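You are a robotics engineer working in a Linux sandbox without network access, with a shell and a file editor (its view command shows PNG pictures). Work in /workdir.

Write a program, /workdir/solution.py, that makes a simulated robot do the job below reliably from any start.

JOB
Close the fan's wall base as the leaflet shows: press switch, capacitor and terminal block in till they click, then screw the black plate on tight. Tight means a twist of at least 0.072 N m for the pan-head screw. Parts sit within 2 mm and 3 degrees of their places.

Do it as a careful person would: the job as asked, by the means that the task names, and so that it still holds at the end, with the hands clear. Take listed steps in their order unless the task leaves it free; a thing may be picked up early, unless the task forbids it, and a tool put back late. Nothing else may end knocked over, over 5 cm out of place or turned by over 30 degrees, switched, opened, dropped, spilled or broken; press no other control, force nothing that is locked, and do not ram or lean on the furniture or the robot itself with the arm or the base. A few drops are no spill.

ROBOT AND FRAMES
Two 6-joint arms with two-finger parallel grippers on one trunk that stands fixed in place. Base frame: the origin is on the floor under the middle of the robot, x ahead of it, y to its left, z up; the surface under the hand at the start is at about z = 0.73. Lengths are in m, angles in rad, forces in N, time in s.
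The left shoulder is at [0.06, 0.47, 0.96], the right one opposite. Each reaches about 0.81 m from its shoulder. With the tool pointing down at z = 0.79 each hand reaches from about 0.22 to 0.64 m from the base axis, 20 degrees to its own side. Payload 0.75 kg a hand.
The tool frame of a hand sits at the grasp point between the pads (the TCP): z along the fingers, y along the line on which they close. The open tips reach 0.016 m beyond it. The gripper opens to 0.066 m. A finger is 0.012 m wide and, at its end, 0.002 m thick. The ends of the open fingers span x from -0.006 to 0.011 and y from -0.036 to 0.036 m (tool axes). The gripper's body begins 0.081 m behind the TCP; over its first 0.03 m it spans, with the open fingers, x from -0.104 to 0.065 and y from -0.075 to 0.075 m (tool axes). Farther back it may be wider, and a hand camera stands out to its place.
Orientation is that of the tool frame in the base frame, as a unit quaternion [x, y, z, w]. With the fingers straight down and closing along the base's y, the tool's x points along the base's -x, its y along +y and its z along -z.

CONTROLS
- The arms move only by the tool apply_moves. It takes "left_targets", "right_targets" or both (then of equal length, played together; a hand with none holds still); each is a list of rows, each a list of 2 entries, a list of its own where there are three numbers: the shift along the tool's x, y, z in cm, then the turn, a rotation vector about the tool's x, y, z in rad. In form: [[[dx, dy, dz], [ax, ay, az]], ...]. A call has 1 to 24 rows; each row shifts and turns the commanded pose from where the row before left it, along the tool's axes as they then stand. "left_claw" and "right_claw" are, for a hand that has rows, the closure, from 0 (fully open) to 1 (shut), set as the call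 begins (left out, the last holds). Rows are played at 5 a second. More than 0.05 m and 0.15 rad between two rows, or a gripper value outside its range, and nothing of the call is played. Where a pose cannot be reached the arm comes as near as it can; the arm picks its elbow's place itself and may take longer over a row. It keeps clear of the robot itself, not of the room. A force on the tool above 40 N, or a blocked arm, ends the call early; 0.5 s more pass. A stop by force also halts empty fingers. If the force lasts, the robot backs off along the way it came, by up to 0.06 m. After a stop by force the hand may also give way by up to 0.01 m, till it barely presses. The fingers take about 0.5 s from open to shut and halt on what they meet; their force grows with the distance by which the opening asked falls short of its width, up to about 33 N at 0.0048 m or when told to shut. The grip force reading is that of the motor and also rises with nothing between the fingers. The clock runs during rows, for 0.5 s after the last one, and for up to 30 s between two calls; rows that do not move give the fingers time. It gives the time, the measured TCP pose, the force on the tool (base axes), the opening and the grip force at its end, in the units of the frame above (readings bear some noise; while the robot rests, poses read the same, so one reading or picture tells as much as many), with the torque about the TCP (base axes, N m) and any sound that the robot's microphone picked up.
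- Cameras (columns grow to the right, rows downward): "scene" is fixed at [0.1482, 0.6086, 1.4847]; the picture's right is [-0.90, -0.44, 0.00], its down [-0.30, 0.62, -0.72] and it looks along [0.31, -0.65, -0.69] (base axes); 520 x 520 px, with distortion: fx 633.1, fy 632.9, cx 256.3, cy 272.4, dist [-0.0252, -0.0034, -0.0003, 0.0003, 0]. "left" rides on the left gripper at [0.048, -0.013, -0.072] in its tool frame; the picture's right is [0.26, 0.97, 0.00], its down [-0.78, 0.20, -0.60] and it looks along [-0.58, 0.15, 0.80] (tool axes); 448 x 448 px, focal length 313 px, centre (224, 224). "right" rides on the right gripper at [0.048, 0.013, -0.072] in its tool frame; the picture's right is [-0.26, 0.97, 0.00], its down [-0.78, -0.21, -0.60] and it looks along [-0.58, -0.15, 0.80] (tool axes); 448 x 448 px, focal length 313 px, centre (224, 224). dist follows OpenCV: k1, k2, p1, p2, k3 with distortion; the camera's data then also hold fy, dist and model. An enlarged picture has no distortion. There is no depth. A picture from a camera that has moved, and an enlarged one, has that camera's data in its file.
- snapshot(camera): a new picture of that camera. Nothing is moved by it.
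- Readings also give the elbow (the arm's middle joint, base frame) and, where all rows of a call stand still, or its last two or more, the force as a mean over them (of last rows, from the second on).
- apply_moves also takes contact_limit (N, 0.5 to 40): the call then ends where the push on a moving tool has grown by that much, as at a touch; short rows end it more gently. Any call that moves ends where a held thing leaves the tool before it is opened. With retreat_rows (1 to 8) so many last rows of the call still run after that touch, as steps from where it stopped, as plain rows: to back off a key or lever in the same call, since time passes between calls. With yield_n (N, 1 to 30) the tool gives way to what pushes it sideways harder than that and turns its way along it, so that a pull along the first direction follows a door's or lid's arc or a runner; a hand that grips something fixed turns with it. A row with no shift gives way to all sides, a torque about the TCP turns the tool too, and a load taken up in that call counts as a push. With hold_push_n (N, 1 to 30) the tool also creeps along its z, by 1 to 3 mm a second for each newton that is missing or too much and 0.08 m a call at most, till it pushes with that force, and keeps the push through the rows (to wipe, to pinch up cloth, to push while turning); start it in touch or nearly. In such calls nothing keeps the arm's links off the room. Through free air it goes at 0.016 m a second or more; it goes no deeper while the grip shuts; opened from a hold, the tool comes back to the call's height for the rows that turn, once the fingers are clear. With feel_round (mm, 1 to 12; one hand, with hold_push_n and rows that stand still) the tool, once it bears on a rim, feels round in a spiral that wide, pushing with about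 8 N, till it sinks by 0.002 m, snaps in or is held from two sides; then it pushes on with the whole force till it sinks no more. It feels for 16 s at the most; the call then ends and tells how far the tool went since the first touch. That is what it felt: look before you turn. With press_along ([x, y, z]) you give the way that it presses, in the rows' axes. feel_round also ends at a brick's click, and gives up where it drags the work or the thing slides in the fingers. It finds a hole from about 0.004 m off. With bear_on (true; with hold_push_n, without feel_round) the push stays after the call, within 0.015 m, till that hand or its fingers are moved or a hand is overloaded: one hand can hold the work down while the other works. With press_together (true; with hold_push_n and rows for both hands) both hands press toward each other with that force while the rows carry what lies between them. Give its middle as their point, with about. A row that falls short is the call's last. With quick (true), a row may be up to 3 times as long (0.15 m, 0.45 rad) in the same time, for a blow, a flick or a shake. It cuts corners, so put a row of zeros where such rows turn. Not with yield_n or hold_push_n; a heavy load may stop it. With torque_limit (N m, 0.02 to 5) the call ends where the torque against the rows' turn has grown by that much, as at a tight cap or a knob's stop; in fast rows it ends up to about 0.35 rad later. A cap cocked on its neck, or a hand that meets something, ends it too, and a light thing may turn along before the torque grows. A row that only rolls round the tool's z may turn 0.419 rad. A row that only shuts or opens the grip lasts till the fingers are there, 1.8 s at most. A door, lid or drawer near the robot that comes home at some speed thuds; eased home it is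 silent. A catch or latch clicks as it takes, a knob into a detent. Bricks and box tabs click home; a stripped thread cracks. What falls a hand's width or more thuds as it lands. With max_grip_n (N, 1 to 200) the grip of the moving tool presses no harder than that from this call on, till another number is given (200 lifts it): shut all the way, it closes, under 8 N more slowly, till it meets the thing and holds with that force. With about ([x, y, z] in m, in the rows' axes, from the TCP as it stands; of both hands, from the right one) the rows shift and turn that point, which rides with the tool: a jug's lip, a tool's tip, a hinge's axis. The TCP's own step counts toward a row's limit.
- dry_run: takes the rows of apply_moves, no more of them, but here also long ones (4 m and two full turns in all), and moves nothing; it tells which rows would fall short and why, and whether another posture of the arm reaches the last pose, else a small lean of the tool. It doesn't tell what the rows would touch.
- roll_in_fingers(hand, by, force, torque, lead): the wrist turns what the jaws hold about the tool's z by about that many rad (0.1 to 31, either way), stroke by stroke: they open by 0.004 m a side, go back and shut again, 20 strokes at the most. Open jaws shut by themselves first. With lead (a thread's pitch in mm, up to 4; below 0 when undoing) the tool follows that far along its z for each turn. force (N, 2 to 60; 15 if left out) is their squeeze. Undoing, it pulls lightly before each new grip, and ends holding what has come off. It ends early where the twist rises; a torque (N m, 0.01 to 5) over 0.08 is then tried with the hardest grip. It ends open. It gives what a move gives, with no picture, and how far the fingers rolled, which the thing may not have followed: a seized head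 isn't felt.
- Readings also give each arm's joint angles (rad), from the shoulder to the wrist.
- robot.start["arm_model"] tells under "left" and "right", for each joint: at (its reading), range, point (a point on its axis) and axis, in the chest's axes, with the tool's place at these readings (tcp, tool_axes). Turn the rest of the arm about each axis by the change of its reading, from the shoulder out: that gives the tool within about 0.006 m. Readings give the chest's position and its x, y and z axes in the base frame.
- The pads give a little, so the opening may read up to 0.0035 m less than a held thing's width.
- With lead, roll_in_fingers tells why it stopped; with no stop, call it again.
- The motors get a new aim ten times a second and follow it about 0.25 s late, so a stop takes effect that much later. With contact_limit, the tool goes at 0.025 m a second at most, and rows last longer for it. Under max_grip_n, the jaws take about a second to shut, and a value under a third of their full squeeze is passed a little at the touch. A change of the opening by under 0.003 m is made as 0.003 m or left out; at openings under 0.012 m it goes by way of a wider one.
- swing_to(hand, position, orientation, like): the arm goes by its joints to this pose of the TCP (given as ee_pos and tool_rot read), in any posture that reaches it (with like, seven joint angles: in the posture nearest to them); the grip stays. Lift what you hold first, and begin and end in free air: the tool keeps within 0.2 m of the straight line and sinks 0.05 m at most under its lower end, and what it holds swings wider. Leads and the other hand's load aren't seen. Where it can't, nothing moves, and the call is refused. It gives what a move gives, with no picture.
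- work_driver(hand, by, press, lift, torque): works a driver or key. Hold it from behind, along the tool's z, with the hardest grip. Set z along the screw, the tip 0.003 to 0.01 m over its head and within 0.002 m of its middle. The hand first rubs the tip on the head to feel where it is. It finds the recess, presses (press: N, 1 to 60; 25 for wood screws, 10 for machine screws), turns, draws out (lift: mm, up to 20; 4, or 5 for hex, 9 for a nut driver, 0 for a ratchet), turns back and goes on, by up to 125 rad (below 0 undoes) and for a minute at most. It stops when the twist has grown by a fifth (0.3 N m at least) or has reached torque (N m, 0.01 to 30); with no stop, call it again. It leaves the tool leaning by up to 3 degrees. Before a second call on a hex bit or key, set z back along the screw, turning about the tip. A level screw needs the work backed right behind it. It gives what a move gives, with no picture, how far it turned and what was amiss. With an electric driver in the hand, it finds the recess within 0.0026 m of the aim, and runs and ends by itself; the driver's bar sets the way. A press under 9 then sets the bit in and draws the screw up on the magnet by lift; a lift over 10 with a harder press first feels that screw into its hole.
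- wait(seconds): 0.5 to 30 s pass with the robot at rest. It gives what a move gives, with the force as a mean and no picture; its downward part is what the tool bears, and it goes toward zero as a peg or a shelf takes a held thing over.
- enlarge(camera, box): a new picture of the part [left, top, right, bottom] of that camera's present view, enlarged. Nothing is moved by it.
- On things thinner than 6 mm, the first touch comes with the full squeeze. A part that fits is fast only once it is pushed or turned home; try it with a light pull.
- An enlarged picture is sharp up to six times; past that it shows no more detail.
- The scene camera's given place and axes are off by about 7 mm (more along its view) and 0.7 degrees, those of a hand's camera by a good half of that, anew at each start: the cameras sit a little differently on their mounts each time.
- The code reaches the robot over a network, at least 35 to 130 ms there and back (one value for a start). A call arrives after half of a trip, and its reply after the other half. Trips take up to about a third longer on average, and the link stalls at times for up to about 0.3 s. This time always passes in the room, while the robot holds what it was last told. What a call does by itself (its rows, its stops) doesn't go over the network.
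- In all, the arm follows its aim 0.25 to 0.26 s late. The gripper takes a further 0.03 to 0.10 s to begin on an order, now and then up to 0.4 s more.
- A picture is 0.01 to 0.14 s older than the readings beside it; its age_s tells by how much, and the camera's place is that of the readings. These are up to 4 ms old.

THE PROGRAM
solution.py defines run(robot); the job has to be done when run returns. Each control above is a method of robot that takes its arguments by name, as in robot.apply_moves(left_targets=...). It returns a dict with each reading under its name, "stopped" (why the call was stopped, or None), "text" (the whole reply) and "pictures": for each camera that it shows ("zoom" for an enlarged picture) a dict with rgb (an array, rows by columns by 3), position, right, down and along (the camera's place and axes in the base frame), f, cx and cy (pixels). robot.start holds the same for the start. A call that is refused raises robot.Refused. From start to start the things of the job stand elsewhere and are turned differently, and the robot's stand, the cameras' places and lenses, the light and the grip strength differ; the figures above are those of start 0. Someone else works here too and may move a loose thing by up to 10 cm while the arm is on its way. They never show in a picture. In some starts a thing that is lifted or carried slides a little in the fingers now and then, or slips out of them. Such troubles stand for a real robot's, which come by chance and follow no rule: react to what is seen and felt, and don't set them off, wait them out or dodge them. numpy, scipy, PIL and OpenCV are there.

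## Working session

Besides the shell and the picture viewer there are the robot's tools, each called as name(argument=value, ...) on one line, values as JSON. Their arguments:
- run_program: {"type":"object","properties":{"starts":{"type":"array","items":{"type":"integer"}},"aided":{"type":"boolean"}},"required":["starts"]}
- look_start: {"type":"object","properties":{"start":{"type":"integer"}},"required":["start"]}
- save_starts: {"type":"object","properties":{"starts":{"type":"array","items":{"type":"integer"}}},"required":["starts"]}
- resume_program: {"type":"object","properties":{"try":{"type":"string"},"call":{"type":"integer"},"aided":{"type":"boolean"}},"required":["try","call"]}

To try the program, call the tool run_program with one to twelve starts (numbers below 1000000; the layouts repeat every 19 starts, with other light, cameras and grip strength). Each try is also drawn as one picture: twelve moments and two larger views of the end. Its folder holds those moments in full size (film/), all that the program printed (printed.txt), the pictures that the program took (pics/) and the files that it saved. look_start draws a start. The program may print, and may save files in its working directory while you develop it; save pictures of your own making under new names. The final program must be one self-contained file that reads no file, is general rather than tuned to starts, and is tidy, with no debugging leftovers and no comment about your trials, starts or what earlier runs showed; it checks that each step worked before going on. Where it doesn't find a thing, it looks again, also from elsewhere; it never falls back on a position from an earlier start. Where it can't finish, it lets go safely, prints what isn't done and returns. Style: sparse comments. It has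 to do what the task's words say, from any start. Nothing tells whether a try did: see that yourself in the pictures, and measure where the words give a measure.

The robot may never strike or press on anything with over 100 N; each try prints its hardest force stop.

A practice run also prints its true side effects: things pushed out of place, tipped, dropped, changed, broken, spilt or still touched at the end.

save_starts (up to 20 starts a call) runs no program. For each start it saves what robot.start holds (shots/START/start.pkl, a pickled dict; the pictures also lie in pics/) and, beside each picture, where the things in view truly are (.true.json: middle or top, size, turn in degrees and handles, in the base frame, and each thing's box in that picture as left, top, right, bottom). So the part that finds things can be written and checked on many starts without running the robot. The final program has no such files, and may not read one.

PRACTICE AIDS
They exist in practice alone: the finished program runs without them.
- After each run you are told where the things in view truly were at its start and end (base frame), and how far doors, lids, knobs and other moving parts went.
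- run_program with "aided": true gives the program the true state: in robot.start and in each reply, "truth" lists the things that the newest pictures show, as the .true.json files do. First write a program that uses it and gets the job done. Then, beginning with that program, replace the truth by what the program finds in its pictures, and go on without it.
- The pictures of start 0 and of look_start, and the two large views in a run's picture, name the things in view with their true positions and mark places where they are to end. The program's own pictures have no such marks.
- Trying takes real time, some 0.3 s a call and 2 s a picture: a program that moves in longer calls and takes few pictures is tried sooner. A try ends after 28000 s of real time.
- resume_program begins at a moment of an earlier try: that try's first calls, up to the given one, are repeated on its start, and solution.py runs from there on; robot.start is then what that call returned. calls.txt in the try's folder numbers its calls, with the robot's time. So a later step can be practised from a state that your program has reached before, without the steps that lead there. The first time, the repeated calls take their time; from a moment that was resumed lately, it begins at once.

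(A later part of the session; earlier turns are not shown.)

View /workdir/tmp/out.png

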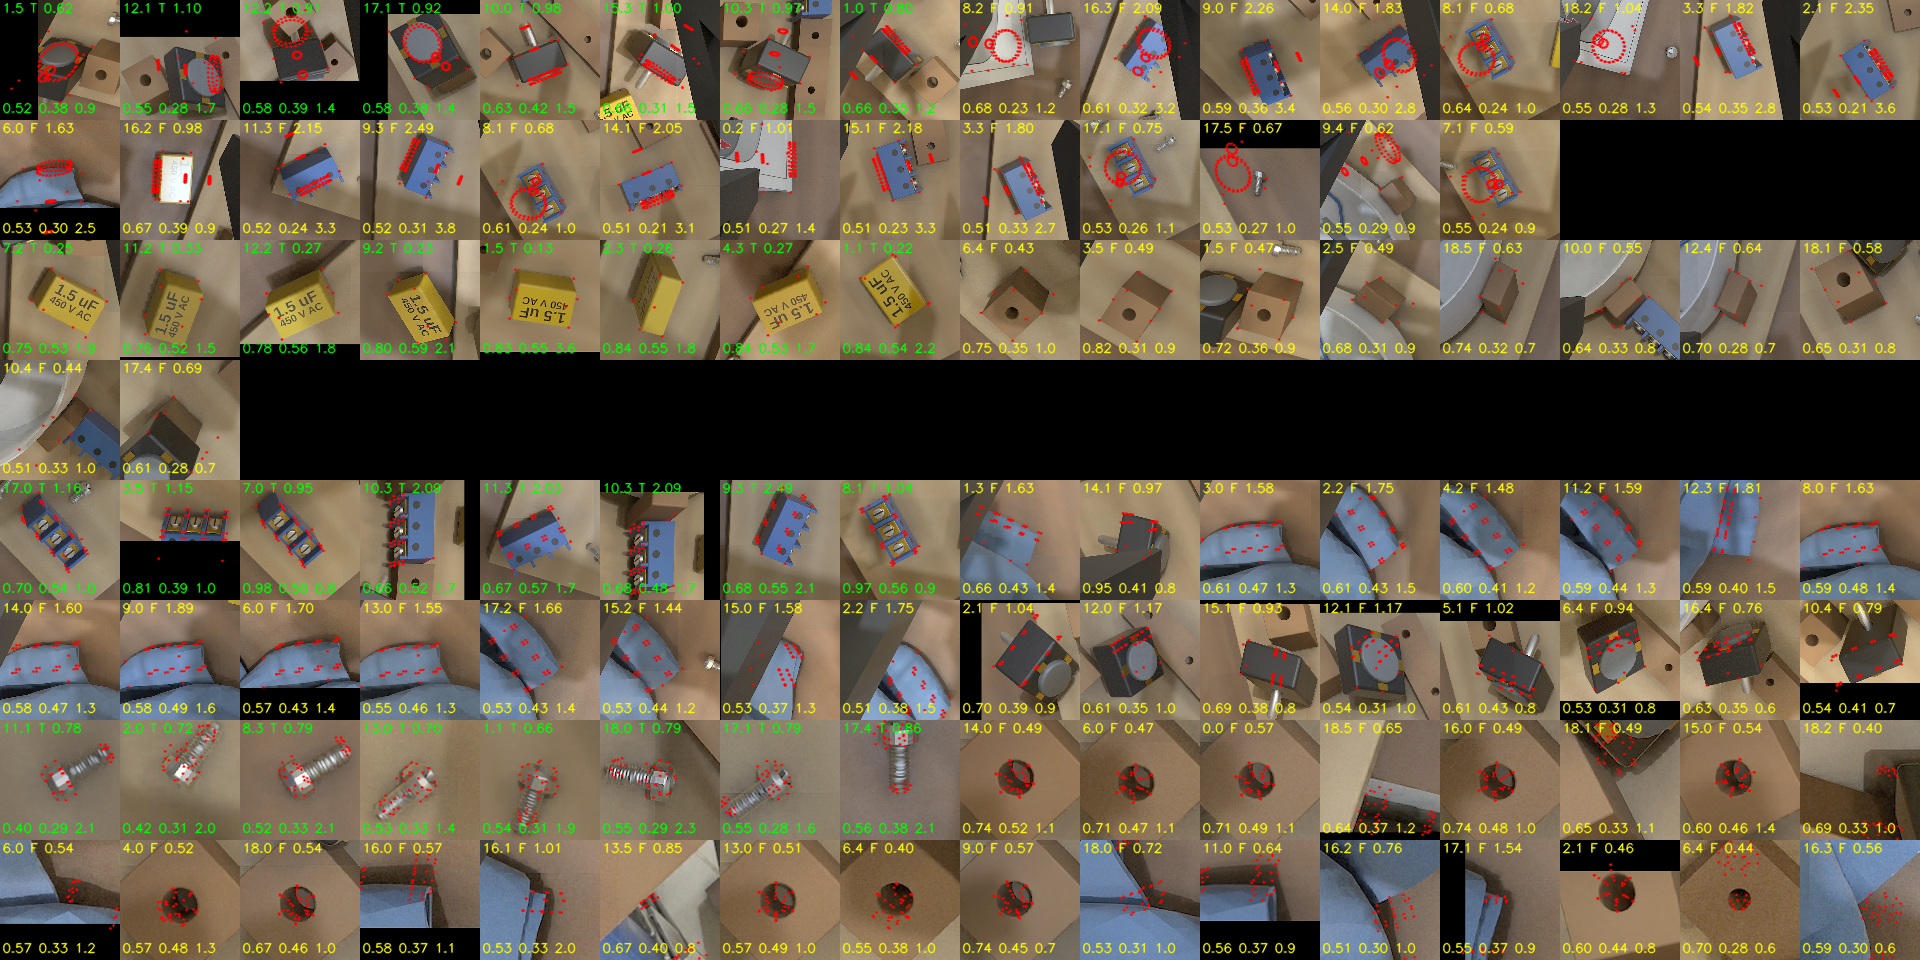

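```bash
cd /workdir && grep -n "\.blob\|\.plain\|body_in\|blobs(\|\.lost\|recover(\|missing(" lib/*.py | grep -v "^lib/g_bench" ; cat lib/i_screws.py
```

```text
lib/c_vision.py:284:def blobs(view, tone, sigma, covered):
lib/d_types.py:19:        self.name, self.solids, self.tones, self.pitch, self.blob = name, solids, tones, pitch, blob
lib/d_types.py:78:    def body_in(self, view, T):
lib/d_types.py:119:    def body_in(self, view, T):
lib/d_types.py:140:SWITCH.tones[2], SWITCH.blob = "any", ("grey", 7 * MM, 0.1)
lib/h_hand.py:156:        self.bench.lost = carry(arm.pose(), TIP)
lib/i_screws.py:110:        self.bench.recover(pose[:3, 3])
# The screws: dropped into their holes by the left hand, then turned between the fingertips

TIGHT = 0.072
LEAD = 0.8 * MM / (2 * np.pi)
HEAD_TOP, HEAD_HEIGHT, SCREW_TIP = 8 * MM, 4.2 * MM, -8.2 * MM
STANDING = 4.8 * MM
HOLE_EDGES = [("any", arc(0 * Z, 3, 24))]
RING_EDGES = [("any", np.vstack([arc(8 * Z, 3.6, 32), arc(8 * Z, 2.85, 28)]))]
ROUND_HEAD = 15 * MM
WRIST = 2.85


def screw_at(boss, height):
    """The pose of an upright screw whose head is some way above the plate."""
    return frame(np.array([*boss, PLATE_TOP]) * MM + Z * (height + HEAD_HEIGHT - HEAD_TOP))


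def recess(view, pose):
    """The look of a head's recess, as a unit vector."""
    points, uv = overhead(view, carry(pose, Z * HEAD_TOP), 2.6 * MM, 0.1 * MM)
    patch = sample(np.log(view.rgb.mean(2) + 20), uv)
    patch = (blur(patch, 1) - blur(patch, 5))[norm(points - points.mean((0, 1))) < 2.4 * MM]
    return unit(patch - patch.mean())


class Screws:
    def __init__(self, bench, hand):
        self.bench, self.rig, self.hand = bench, bench.rig, hand
        self.twists = {}

    def side_views(self, hole):
        """Views of the held screw, each placed by the hole that it shows; the tool's pose in them; the right camera's pose."""
        rig, tool = self.rig, self.rig.left.pose()
        views, sights, good = [], [], []
        across = tool[:3, 1] * np.sign(tool[:3, 1] @ (rig.right.shoulder - hole))
        ahead = unit(tool[:3, 2] * (1, 1, 0))
        for side in (None, across + 0.7 * Z, across + 1.2 * ahead + Z, ahead + Z, across - 0.6 * ahead + Z):
            shot = Shot(rig, rig.left) if side is None else rig.look(rig.right, hole, 0.17, side=side, avoid=sights)
            view, now = shot.zoom(hole + Z * 0.009, 0.022), rig.left.pose()
            sights.append(unit(hole - view.pose[:3, 3]))
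            view.hide_fingers(now, rig.left.gap, 0.7 * MM if side is None else 0)
            fingers, view.hidden = view.hidden, view.hidden | view.mask([carry(now @ self.hand.hold, solid) for solid in SCREW.solids])
            score, guess = match([view], lambda *_: HOLE_EDGES, [frame(hole)], 5 * MM, (5 * MM, 5 * MM, 0), 0.25 * MM)[0]
            seen, _, share = fit(lambda *_: HOLE_EDGES, [view], guess, spread_of(MM, 0.01), np.array([0.6, 0.4, 0.3, 0.2]) * MM, floor=0.01)
            share *= view.shows(view.project(carry(seen, HOLE_EDGES[0][1][:, :3]))).mean() ** 0.5
            log("hole", shot.arm.side, (seen[:3, 3] - hole) * 1000, sights[-1], "score %.2f share %.2f" % (score, share))  # dbg
            keep_view(view, "hole", carry(seen, HOLE_EDGES[0][1][:, :3]), pose=seen)  # dbg
            if share > 0.72:
                view.pose, view.hidden = tool @ inv(now) @ moved(view.pose, hole - seen[:3, 3]), fingers * (side is None)
                views.append(view)
                good.append(sights[-1])
            if any(angle(a, b) > 35 * DEG for a in good for b in good):
                return views, tool, moved(shot.tool @ shot.arm.lens(), hole - seen[:3, 3])
        raise Trouble("a hole in the plate cannot be seen")

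    def insert(self, boss):
        rig, hand, arm = self.rig, self.hand, self.rig.left
        goal = hand.fetch(SCREW, lambda: [rig.housing @ screw_at(boss, 6 * MM) @ spin for spin in SCREW.spins])
        hole = carry(rig.housing, np.array([*boss, PLATE_TOP]) * MM)
        hand.bring(goal, 19 * MM)
        offset = np.zeros(3)
        for _ in range(6):
            rig.settle(arm, hole + offset + Z * 11 * MM, carry(hand.hold, Z * SCREW_TIP), 1.5 * MM, 2)
            views, tool, camera = self.side_views(hole)
            seen, share = SCREW.search_in_fingers(views, moved(tool @ hand.hold, -offset), tool, spread_of(2 * MM, 0.12))
            [keep_view(view, "side", carry(seen, SCREW.corners), pose=seen) for view in views]  # dbg
            log("side", (carry(seen, Z * SCREW_TIP) - hole) * 1000, "believed", (carry(tool @ hand.hold, Z * SCREW_TIP) - offset - hole) * 1000, seen[:3, 2], "share %.2f" % share)  # dbg
            if share < 0.4:
                raise Trouble("the screw cannot be seen in the fingers")
            offset = carry(tool @ hand.hold, Z * 5 * MM) - carry(seen, Z * 5 * MM)
            hand.hold = inv(tool) @ moved(seen, offset)
            if angle(seen[:3, 2], Z) > 8 * DEG:
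                upright = frame(goal[:3, 3], rot(np.cross(seen[:3, 2], Z)) @ seen[:3, :3])
                rig.glide(arm, moved(upright, offset + Z * 19 * MM) @ inv(hand.hold), pace=5 * MM, rest=1)
            elif self.dip(hole, offset, camera):
                hand.let_go()
                return
        raise Trouble("the screw does not go into its hole")

    def dip(self, hole, offset, camera):
        """Lower the held screw's tip into a hole that the arm meets at an offset. Tells if it went in; if not, it is lifted again."""
        rig, arm = self.rig, self.rig.left
        tip = carry(self.hand.hold, Z * SCREW_TIP)
        rig.lower(arm, hole + offset + Z * 1.5 * MM, tip, 0.4 * MM)
        for depth in (1.2, 3.5, 6.5, 6.5):
            step = hole + offset - Z * depth * MM - carry(arm.pose(), tip)
            log("   dip", depth, step * 1000)  # dbg
            if depth > 4 and step[2] < -6 * MM or norm(step[:2]) > 2.5 * MM:
                break
            if step[2] < -MM:
                rig.creep(arm, step, tip, free=False)
        view = Shot(rig, rig.right).zoom(hole + Z * 0.008, 0.022)
        view.pose, felt = camera, moved(arm.pose() @ self.hand.hold, -offset)
        seen, _, share = SCREW.refine([view], felt, spread_of(0.7 * MM, 0.15), sunk=hole[2] + MM)
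        miss = carry(felt, Z * SCREW_TIP) - hole
        keep_view(view, "in", carry(seen, SCREW.corners), pose=seen)  # dbg
        log("in", (carry(seen, Z * SCREW_TIP) - hole) * 1000, miss * 1000, seen[:3, 2], "share %.2f" % share)  # dbg
        if miss[2] < -4 * MM and share > 0.3 and norm((carry(seen, Z * SCREW_TIP) - hole)[:2]) < 2.5 * MM and seen[2, 2] > 0.97:
            return True
        rig.shift(arm, Z * 0.012, 4, free=False)
        return False

    def is_in(self, boss):
        """Look from several sides whether a screw stands in a hole; if none does, look for it nearby."""
        rig, pose = self.rig, self.rig.housing @ screw_at(boss, STANDING / 2)
        for side in (Z, (-0.4, 0.3, 1), (0.2, 0.4, 1)):
            rig.look(rig.left, pose[:3, 3], 0.14, side=side)
            if self.find_head(rig.left, pose, 4 * MM):
                return True
        self.bench.recover(pose[:3, 3])
        return False

    def find_head(self, arm, pose, window=3 * MM):
        """A screw's pose by the ring on its head, and the look of its recess; None if it is not seen."""
        view = Shot(self.rig, arm).zoom(carry(pose, Z * HEAD_TOP), 0.012)

        def edges(view, T):
            return RING_EDGES + [("any", *silhouette(view, T, SCREW.solids[:1], 8))]

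        guess = match([view], edges, [pose], 0.012, (window, window, 0), 0.2 * MM)[0][1]
        sight = unit(carry(guess, Z * HEAD_TOP) - view.pose[:3, 3])
        reaches = np.array([0.5, 0.4, 0.3, 0.25, 0.2, 0.15]) * MM
        fits = [fit(lambda *_: RING_EDGES, [view], moved(guess, sight * d * MM), spread_of(3 * MM, 0.02), reaches) for d in (0, -4, 4)]
        seen, _, share = max(fits, key=lambda result: result[2])
        keep_view(view, "head", carry(seen, RING_EDGES[0][1][:, :3]), pose=seen)  # dbg
        log("head", (seen - pose)[:3, 3] * 1000, "share %.2f" % share)  # dbg
        return (frame(carry(seen, Z * HEAD_TOP) - Z * HEAD_TOP), recess(view, seen)) if share > 0.62 else None

    def roll(self, arm, to, gap, push=0.0):
        """Set the fingers, then roll the wrist alone to an angle that grows clockwise, bearing down meanwhile."""
        idle = arm.aim(arm.q)
        bearing = arm.bearing(arm.q, -Z * push, Z * TIP[2])
        commands = [idle] * (2 if gap else 3) + [bearing] + [np.r_[command[:5], arm.sign * to] for command in (bearing, idle)]
        reply = self.rig.play({arm: commands}, gap=gap)
        arm.lead = np.zeros(6)
        return reply

    def feel(self, arm, by, steps):
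        """Roll the wrist slowly on; gives the mean torque against it."""
        torques = []
        for _ in range(steps):
            commands = [arm.command + np.eye(6)[5] * arm.sign * by / steps * k / 3 for k in (1, 2, 3)]
            torques.append(self.rig.play({arm: commands})[arm.side + "_ft_torque"][2])
        return np.mean(torques[1:])

    def straddle(self, boss):
        """Put the nearer hand round a head.

        Gives the arm, the screw's pose, the plate's level as felt, and the middle and length of the wrist's sweep
        within which lowered fingers keep off the rim.
        """
        rig = self.rig
        pose, outward = rig.housing @ screw_at(boss, STANDING / 2), np.array(boss) - (0, 60.5 if boss[1] > 0 else -84.5)
        tool = frame(carry(pose, Z * 0.002), leaning(yaw_of(rig.housing) + np.arctan2(outward[1], outward[0]), 0))
        arm = min(rig.arms, key=lambda arm: norm(arm.shoulder - tool[:3, 3]))
        inward = arm.sign * (arm.solve(tool) - arm.errors[:6])[5]
        first, last = max(inward - 1.4, -WRIST), min(inward + 1.4, WRIST)
        tool = tool @ turn(Z * ((first + last) / 2 - inward))
        rig.park(rig.other(arm))
        rig.travel(arm, moved(tool, Z * 0.055), gap=ROUND_HEAD)
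        rig.glide(arm, moved(tool, Z * (TIP[2] + 0.013)), pace=8 * MM, rest=1)
        for to in ((first + last) / 2, first, last):
            self.roll(arm, to, ROUND_HEAD)
            found = self.find_head(arm, pose, 6 * MM)
            if found:
                break
        else:
            raise Trouble("a screw's head cannot be seen")
        self.roll(arm, (first + last) / 2, ROUND_HEAD)
        pose, tips = found[0], Z * TIP[2]
        level = np.r_[pose[:2, 3], TABLE + PLATE_TOP * MM]
        rig.lower(arm, level + Z * 4 * MM, tips)
        rig.lean_on(arm, -Z * 5, tips, arm.joints(moved(arm.pose(), level - carry(arm.pose(), tips))))
        floor = carry(arm.pose(), tips)[2]
        log("floor", arm.side, (floor - level[2]) / MM, "head over it", (pose[2, 3] + HEAD_TOP - HEAD_HEIGHT - floor) / MM, first, last)  # dbg
        rig.lean_on(arm, Z * 0.5, tips)
        rig.settle(arm, np.r_[pose[:2, 3], floor + 3.5 * MM], tips, height=1)
        return arm, pose, floor, (first + last) / 2, last - first

    def tighten(self, boss):
        """Run a screw down stroke by stroke, then turn on till it has held against the hardest grip several times."""
        rig = self.rig
        arm, pose, floor, middle, sweep = self.straddle(boss)
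        idle = self.feel(arm, 0.4, 8)
        before, stalls, unseen, twists = None, 0, 0, []
        height = pose[2, 3] + HEAD_TOP - HEAD_HEIGHT - floor
        for count in range(70):
            strokes = [(0, 2 * WRIST, 1.9), (middle, 0.75 * np.pi, 0.65 if sweep > 2.3 else 9), (middle, 1.14, 0.5)]
            centre, length = next(((c, a) for c, a, least in strokes if height > least * MM and not stalls), (middle, np.pi / 4))
            last = length == np.pi / 4
            self.roll(arm, centre - length / 2, ROUND_HEAD)
            found = self.find_head(arm, pose)
            unseen = 0 if found else unseen + 1
            if unseen > 3:
                raise Trouble("a screw's head cannot be seen")
            pose, look = found or (pose, None)
            height = pose[2, 3] + HEAD_TOP - HEAD_HEIGHT - floor
            likeness = 0 if before is None or look is None else before @ look
            stalls += likeness > 0.35 and (last or height < 1.2 * MM)
            log("stroke %.2f height %.2f like %.2f stalls %d" % (length, height / MM, likeness, stalls), twists, screw_truth(pose))  # dbg
            if stalls >= 6 and np.max(twists, initial=0) >= TIGHT or stalls >= 11:
                break
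            level = max(height + 0.3 * MM, 2.9 * MM) if length > np.pi else max(height, 0) + 0.7 * MM
            if rig.settle(arm, np.r_[pose[:2, 3], floor + level], np.array([(2 if last else 0.7) * MM, 0, TIP[2]]), height=1.2) > 2 * MM:
                log("   not there")  # dbg
                rig.reset(arm)
                before = None
                continue
            log("   at", (carry(arm.pose(), Z * TIP[2]) - np.r_[pose[:2, 3], floor]) * 1000)  # dbg
            try:
                if last and stalls:
                    self.roll(arm, centre - length / 2, 0.0)
                    twists.append(self.feel(arm, length, 5) - idle)
                else:
                    self.roll(arm, centre + length / 2, 0.0, min(2.5 + count / 3, 6) * (length > np.pi and height > 3.5 * MM))
            except Trouble as trouble:
                log("stroke:", trouble)  # dbg
                look = None
            log("   grip %.1f" % (arm.gap / MM), (carry(arm.pose(), Z * TIP[2]) - np.r_[pose[:2, 3], floor]) * 1000)  # dbg
            before = look if 6.8 * MM < arm.gap < 9 * MM else None
            height -= length * LEAD
        rig.rise(arm)
        if stalls < 6 or height > 2 * MM:
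            raise Trouble("a screw does not go home")
        self.twists[boss] = max(twists, default=0.0)
        self.bench.fitted.append(Thing(SCREW, screw_at(boss, 0)))
        self.bench.chart()
        if arm is rig.right:
            rig.park(arm)
```

```bash
cd /workdir && cat lib/i_plate.py; cat ed.py tmp/full.py
```

```text
# The plate, which the right arm handles. Its frame is the housing's once it is in place.

PLATE_MIDDLE = Z * PLATE_TOP * MM
LEANS = np.arange(-45, 46, 5) * DEG


def plate_edges(view, T):
    return [("dark", silhouette(view, T, LID, 5 * MM * view.scale(carry(T, PLATE_MIDDLE)))[0]), LID_EDGES[1]]


def far_plate_edges(view, T):
    """The edges of a plate in the housing that the rim does not hide."""
    edge = LID_EDGES[0][1]
    away = (np.cross(Z, edge[:, 3:]) * unit(carry(inv(T), view.pose[:3, 3]) - edge[:, :3])).sum(1) > 0.15
    return [("dark", edge[away]), LID_EDGES[1]]


def fit_plate(views, T, sigmas, widest, edges=plate_edges):
    """Fit the plate, whose spread is given about its middle."""
    lever = np.eye(6)
    lever[:3, 3:] = np.cross(PLATE_MIDDLE, np.eye(3)).T
    return fit(edges, views, T, lever @ np.diag(sigmas) ** 2 @ lever.T, np.geomspace(widest, 0.7 * MM, 8))


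def grips_across(spot, across):
    """Tool poses with the fingertips at a spot given in mm, closing along a level direction, at many leans."""
    return np.array([frame(np.array(spot) * MM, leaning(across + np.pi / 2, lean, roll)) @ frame(-TIP)
                     for lean in LEANS for roll in (0, np.pi)])


class Plate:
    def __init__(self, bench):
        self.bench, self.rig, self.arm = bench, bench.rig, bench.rig.right
        self.hold = None

    def spot(self, near):
        """Look for the plate about a place."""
        shot = self.rig.look(self.arm, near, 0.3)
        view = shot.whole()
        poses = [flat_frame(*near[:2], yaw, near[2] - PLATE_TOP * MM) for yaw in np.arange(0, 360, 5) * DEG]
        guess, score = match_level(view, LID[:1], "dark", poses, PLATE_TOP * MM, 0.12, 3 * MM)
        fits = [fit_plate([view], guess, (0.005, 0.005, 0.003 * k, 0.03 * k, 0.03 * k, 0.05), (5 + 3 * k) * MM) for k in (1, 5)]
        pose, _, share = max(fits, key=lambda result: result[2])
        keep(self.rig, shot, "plate", pose=pose)  # dbg
        log("plate spot", twist(pose), "score %.2f share %.2f" % (score, share))  # dbg
        return pose if share > 0.5 else None

    def locate(self):
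        rig, bench = self.rig, self.bench
        places = [carry(rig.board, (x, y, 0.012)) for x, y in ((-0.03, -0.28), (-0.1, -0.22), (0.06, -0.3), (-0.08, -0.38))]
        places += [carry(rig.housing, (x, y, z)) for x, y, z in ((0, 0, 0.064), (0, -0.15, 0.04), (-0.12, -0.05, 0.02), (0.12, -0.05, 0.02))]
        if bench.plate is not None:
            middle = carry(bench.plate, PLATE_MIDDLE)
            bench.plate = None
            bench.chart()
            places.insert(0, np.r_[middle[:2], min(middle[2], rig.world.level(middle + drum(55, (0,))).max() + 3 * MM)])
        for place in places:
            pose = self.spot(place)
            if pose is not None:
                views = [rig.look(self.arm, carry(pose, PLATE_MIDDLE), 0.24, side=side).whole() for side in ((-0.5, -0.5, 1), (0.3, 0.6, 1))]
                pose, _, share = fit_plate(views, pose, (0.005, 0.005, 0.008, 0.08, 0.08, 0.03), 6 * MM)
                log("plate", twist(pose) * 1000, "share %.2f" % share)  # dbg
                if share > 0.55:
                    bench.plate = pose
                    bench.chart()
                    return
        raise Trouble("the plate is nowhere to be seen")

    def grip_for(self, poses):
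        """The grip on the hanger that suits these poses of the plate best, and its width."""
        grips = np.vstack([grips_across((0, 10, 65), across) for across in (0, np.pi / 2)])
        widths = np.repeat([0.03, 0.05], len(grips) // 2)
        slack = np.min([self.arm.slack(moved(pose @ grips, Z * rise)) for pose in poses for rise in (0, 0.07)], 0)
        room = np.min([self.rig.world.rooms(pose @ grips, WIDEST)[1] for pose in poses], 0)
        ease = np.where((slack > 0.03) & (room > 4 * MM), np.minimum(slack, 0.2) + 0.2 * grips[:, 2, 2] ** 2 - 2 * widths, -1)
        return (grips[ease.argmax()], widths[ease.argmax()]) if ease.max() > -1 else None

    def check_hold(self):
        shot = Shot(self.rig, self.arm)
        view, expected = shot.whole(), shot.tool @ self.hold
        fits = [fit_plate([view], expected, np.array((MM, 2 * MM, MM, 0.05, 0.015, 0.02)) * k, 5 * MM * k) for k in (1, 3)]
        pose, _, share = fits[int(fits[1][2] > fits[0][2] + 0.1)]
        keep(self.rig, shot, "platehold", pose=pose)  # dbg
        log("plate hold", twist(inv(expected) @ pose) * 1000, "share %.2f gap %.1f" % (share, self.arm.gap / MM))  # dbg
        if share < 0.5 or self.arm.gap < 0.025:
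            raise Trouble("the plate has slipped")
        self.hold = inv(shot.tool) @ pose
        self.arm.held = carry(self.hold, LID[0][::4, :3])

    def pick(self, grip, width):
        rig, arm, bench = self.rig, self.arm, self.bench
        rig.travel(arm, moved(bench.plate @ grip, Z * 0.05), gap=width + 0.015)
        rig.glide(arm, moved(bench.plate @ grip, Z * 0.018), pace=10 * MM, rest=1)
        pose, _, share = fit_plate([Shot(rig, arm).whole()], bench.plate, (2 * MM, 2 * MM, MM, 0.01, 0.01, 0.015), 4 * MM)
        log("plate pregrasp", twist(inv(bench.plate) @ pose) * 1000, share)  # dbg
        if share < 0.5:
            raise Trouble("the plate is not where it was")
        if rig.lower(arm, carry(pose @ grip, TIP), within=1.2 * MM) > 4 * MM:
            raise Trouble("the fingers do not get round the plate's hanger")
        rig.jaws(arm, 0.0)
        if abs(arm.gap - width) > 4.5 * MM:
            raise Trouble("the fingers did not close on the plate's hanger")
        self.hold, bench.plate = inv(arm.pose()) @ pose, None
        bench.chart()
        rig.rise(arm, 0.07)
        self.check_hold()

    def let_go(self):
        rig, arm = self.rig, self.arm
        self.forget()
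        rig.jaws(arm, arm.gap + 0.015)
        rig.rise(arm)

    def put_down(self, yaw):
        """Lay the plate on the free end of the board."""
        rig, arm = self.rig, self.arm
        tool = rig.board @ flat_frame(0, -0.3, yaw, (BOARD_TOP - BOSS_TOP) * MM) @ inv(self.hold)
        rig.travel(arm, moved(tool, Z * 0.04))
        rig.glide(arm, tool, pace=6 * MM, free=False)
        self.let_go()

    def get_free(self):
        """After a mishap: lay the plate down if it is still held, else note where it was lost."""
        if self.hold is None:
            return
        if self.arm.gap > 0.02:
            self.rig.rise(self.arm, 0.03)
            self.put_down(yaw_of(inv(self.rig.board) @ self.arm.pose() @ self.hold))
        self.forget()

    def forget(self):
        if self.hold is not None:
            self.bench.plate, self.hold, self.arm.held = self.arm.pose() @ self.hold, None, None

    def lay_on(self):
        rig, arm, bench = self.rig, self.arm, self.bench
        rig.park(rig.left)
        if bench.plate is None or norm((inv(rig.housing) @ bench.plate)[:2, 3]) > 0.1:
            bench.find_housing(arm)
        self.locate()
        grip = self.grip_for([bench.plate, rig.housing])
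        if grip is None:
            raise Trouble("the plate cannot be gripped where it lies")
        self.pick(*grip)
        rig.travel(arm, moved(rig.housing, Z * 0.04) @ inv(self.hold))
        if not any(self.sink(aside * MM) for aside in (0 * X, 0 * X, Y, X, -X)):
            raise Trouble("the plate does not go in between the rim")
        self.let_go()
        if not self.lies_in():
            raise Trouble("the plate does not lie inside the rim")

    def sink(self, aside):
        """Lower the held plate into the housing. Tells if it went in; if not, it is lifted again."""
        rig, arm = self.rig, self.arm
        self.check_hold()
        goal = rig.housing @ frame(aside)
        for _ in range(5):
            rig.glide(arm, moved(goal, Z * 0.02) @ inv(self.hold))
            rig.glide(arm, moved(goal, Z * 0.012) @ inv(self.hold), pace=4 * MM, rest=1)
            off = twist(inv(goal) @ arm.pose() @ self.hold)
            log("plate hover", off * 1000)  # dbg
            if abs(off[5]) < 0.005 and norm(off[3:5]) < 0.015:
                break
        middle, seated = carry(self.hold, PLATE_MIDDLE), arm.joints(goal @ inv(self.hold))
        rig.settle(arm, carry(goal, PLATE_MIDDLE + Z * 9 * MM), middle, 0.6 * MM)
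        rig.settle(arm, carry(goal, PLATE_MIDDLE + Z * 5.5 * MM), middle, 0.6 * MM, 3, 0.3)
        log("plate low", twist(inv(rig.housing) @ arm.pose() @ self.hold) * 1000)  # dbg
        rig.lean_on(arm, np.outer((2, 5), -Z), middle, seated, 2)
        for sideways, highest in ((2, 1.5), (3.5, 1.8), (None, 3)):
            log("plate lean", twist(inv(rig.housing) @ arm.pose() @ self.hold) * 1000)  # dbg
            if carry(arm.pose(), middle)[2] < TABLE + (PLATE_TOP + highest) * MM:
                rig.lean_on(arm, -Z * 2, middle)
                return True
            if sideways:
                rig.wiggle(arm, 4, middle, seated, sideways)
        rig.rise(arm, 0.035, 5 * MM)
        return False

    def lies_in(self):
        """See from three sides whether the plate lies down inside the rim."""
        rig, bench = self.rig, self.bench
        views, sights = [], []
        rig.unsettle(2 * MM, 0.01, MM)
        for side in ((-1, 0, 1), (0.6, -0.7, 1), (0.4, 0.8, 1)):
            shot = rig.look(self.arm, carry(rig.housing, PLATE_MIDDLE), 0.24, side=side, avoid=sights)
            views.append(shot.whole())
            sights.append(views[-1].pose[:3, 2])
            rig.register(shot, lambda view, T: CLOSED_EDGES[:1])
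            views[-1].pose = inv(rig.housing) @ views[-1].pose
            keep_view(views[-1], "seat", LID_EDGES[0][1][:, :3])  # dbg
        pose, _, share = fit_plate(views, np.eye(4), (2 * MM, 2 * MM, 3 * MM, 0.05, 0.05, 0.02), 4 * MM, far_plate_edges)
        heights = carry(pose, LID_EDGES[0][1][:, :3])[:, 2] / MM - PLATE_TOP
        log("plate seat", twist(pose) * 1000, "share %.2f heights %.1f %.1f" % (share, heights.min(), heights.max()))  # dbg
        bench.closed = share > 0.5 and heights.max() < 2.5
        bench.plate = None if bench.closed else rig.housing @ pose
        bench.chart()
        rig.park(self.arm)
        return bench.closed
def sub(p,*pairs):
    p='/workdir/lib/'+p if '/' not in p else p; s=open(p).read()
    for a,b in zip(pairs[::2],pairs[1::2]):
        assert s.count(a)==1,(p,a,s.count(a)); s=s.replace(a,b)
    open(p,'w').write(s)
def redef(p,name,text):
    """replace a def/class (by its header start) with text"""
    p='/workdir/lib/'+p if '/' not in p else p; L=open(p).read().split('\n'); i=[k for k,l in enumerate(L) if l.lstrip().startswith(name)]; assert len(i)==1,(name,i); i=i[0]
    ind=len(L[i])-len(L[i].lstrip()); j=i+1
    while j<len(L) and (not L[j].strip() or len(L[j])-len(L[j].lstrip())>ind): j+=1
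    while not L[j-1].strip(): j-=1
    if not text.strip():
        while j<len(L) and not L[j].strip(): j+=1
        L[i:j]=[]
    else: L[i:j]=text.strip('\n').split('\n')
    open(p,'w').write('\n'.join(L).rstrip('\n')+'\n')
UNTIL = None
def brief():
    T = SPY[0].truth or []
    return '; '.join('%s %s y%d t%d' % (t['name'].split()[-1], np.round(np.array(t.get('centre', t.get('top', (0, 0, 0)))) * 1000).astype(int).tolist(), t.get('yaw', 0), t.get('tilt', 0)) for t in T if any(k in t['name'] for k in ('head screw', 'switch', 'capac', 'terminal', 'plate', 'housing', 'base')))
def main(robot, job, rig):
    VERBOSE[0] = True
    first = getattr(job, 'step_no', 0)
    for i, (name, step, looker) in enumerate(job.steps()):
        if i < first: continue
        t0 = time.process_time()
        log('=== STEP', i, name, 'call', robot.n, 'time', robot.time)
        ok = job.attempt(name, step, looker)
        log('=== DONE' if ok else '=== FAILED', i, name, 'cpu %.0f' % (time.process_time() - t0), brief())
        if not ok: break
        job.step_no = i + 1
        save(job, 's%02d' % (i + 1))
        pickle.dump(KEPT, open('log%02d.pkl' % i, 'wb')); KEPT.clear()
        if UNTIL is not None and i >= UNTIL: return
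    job.attempt("clearing the hands", job.regroup, None)
    log('twists', job.screws.twists)
```

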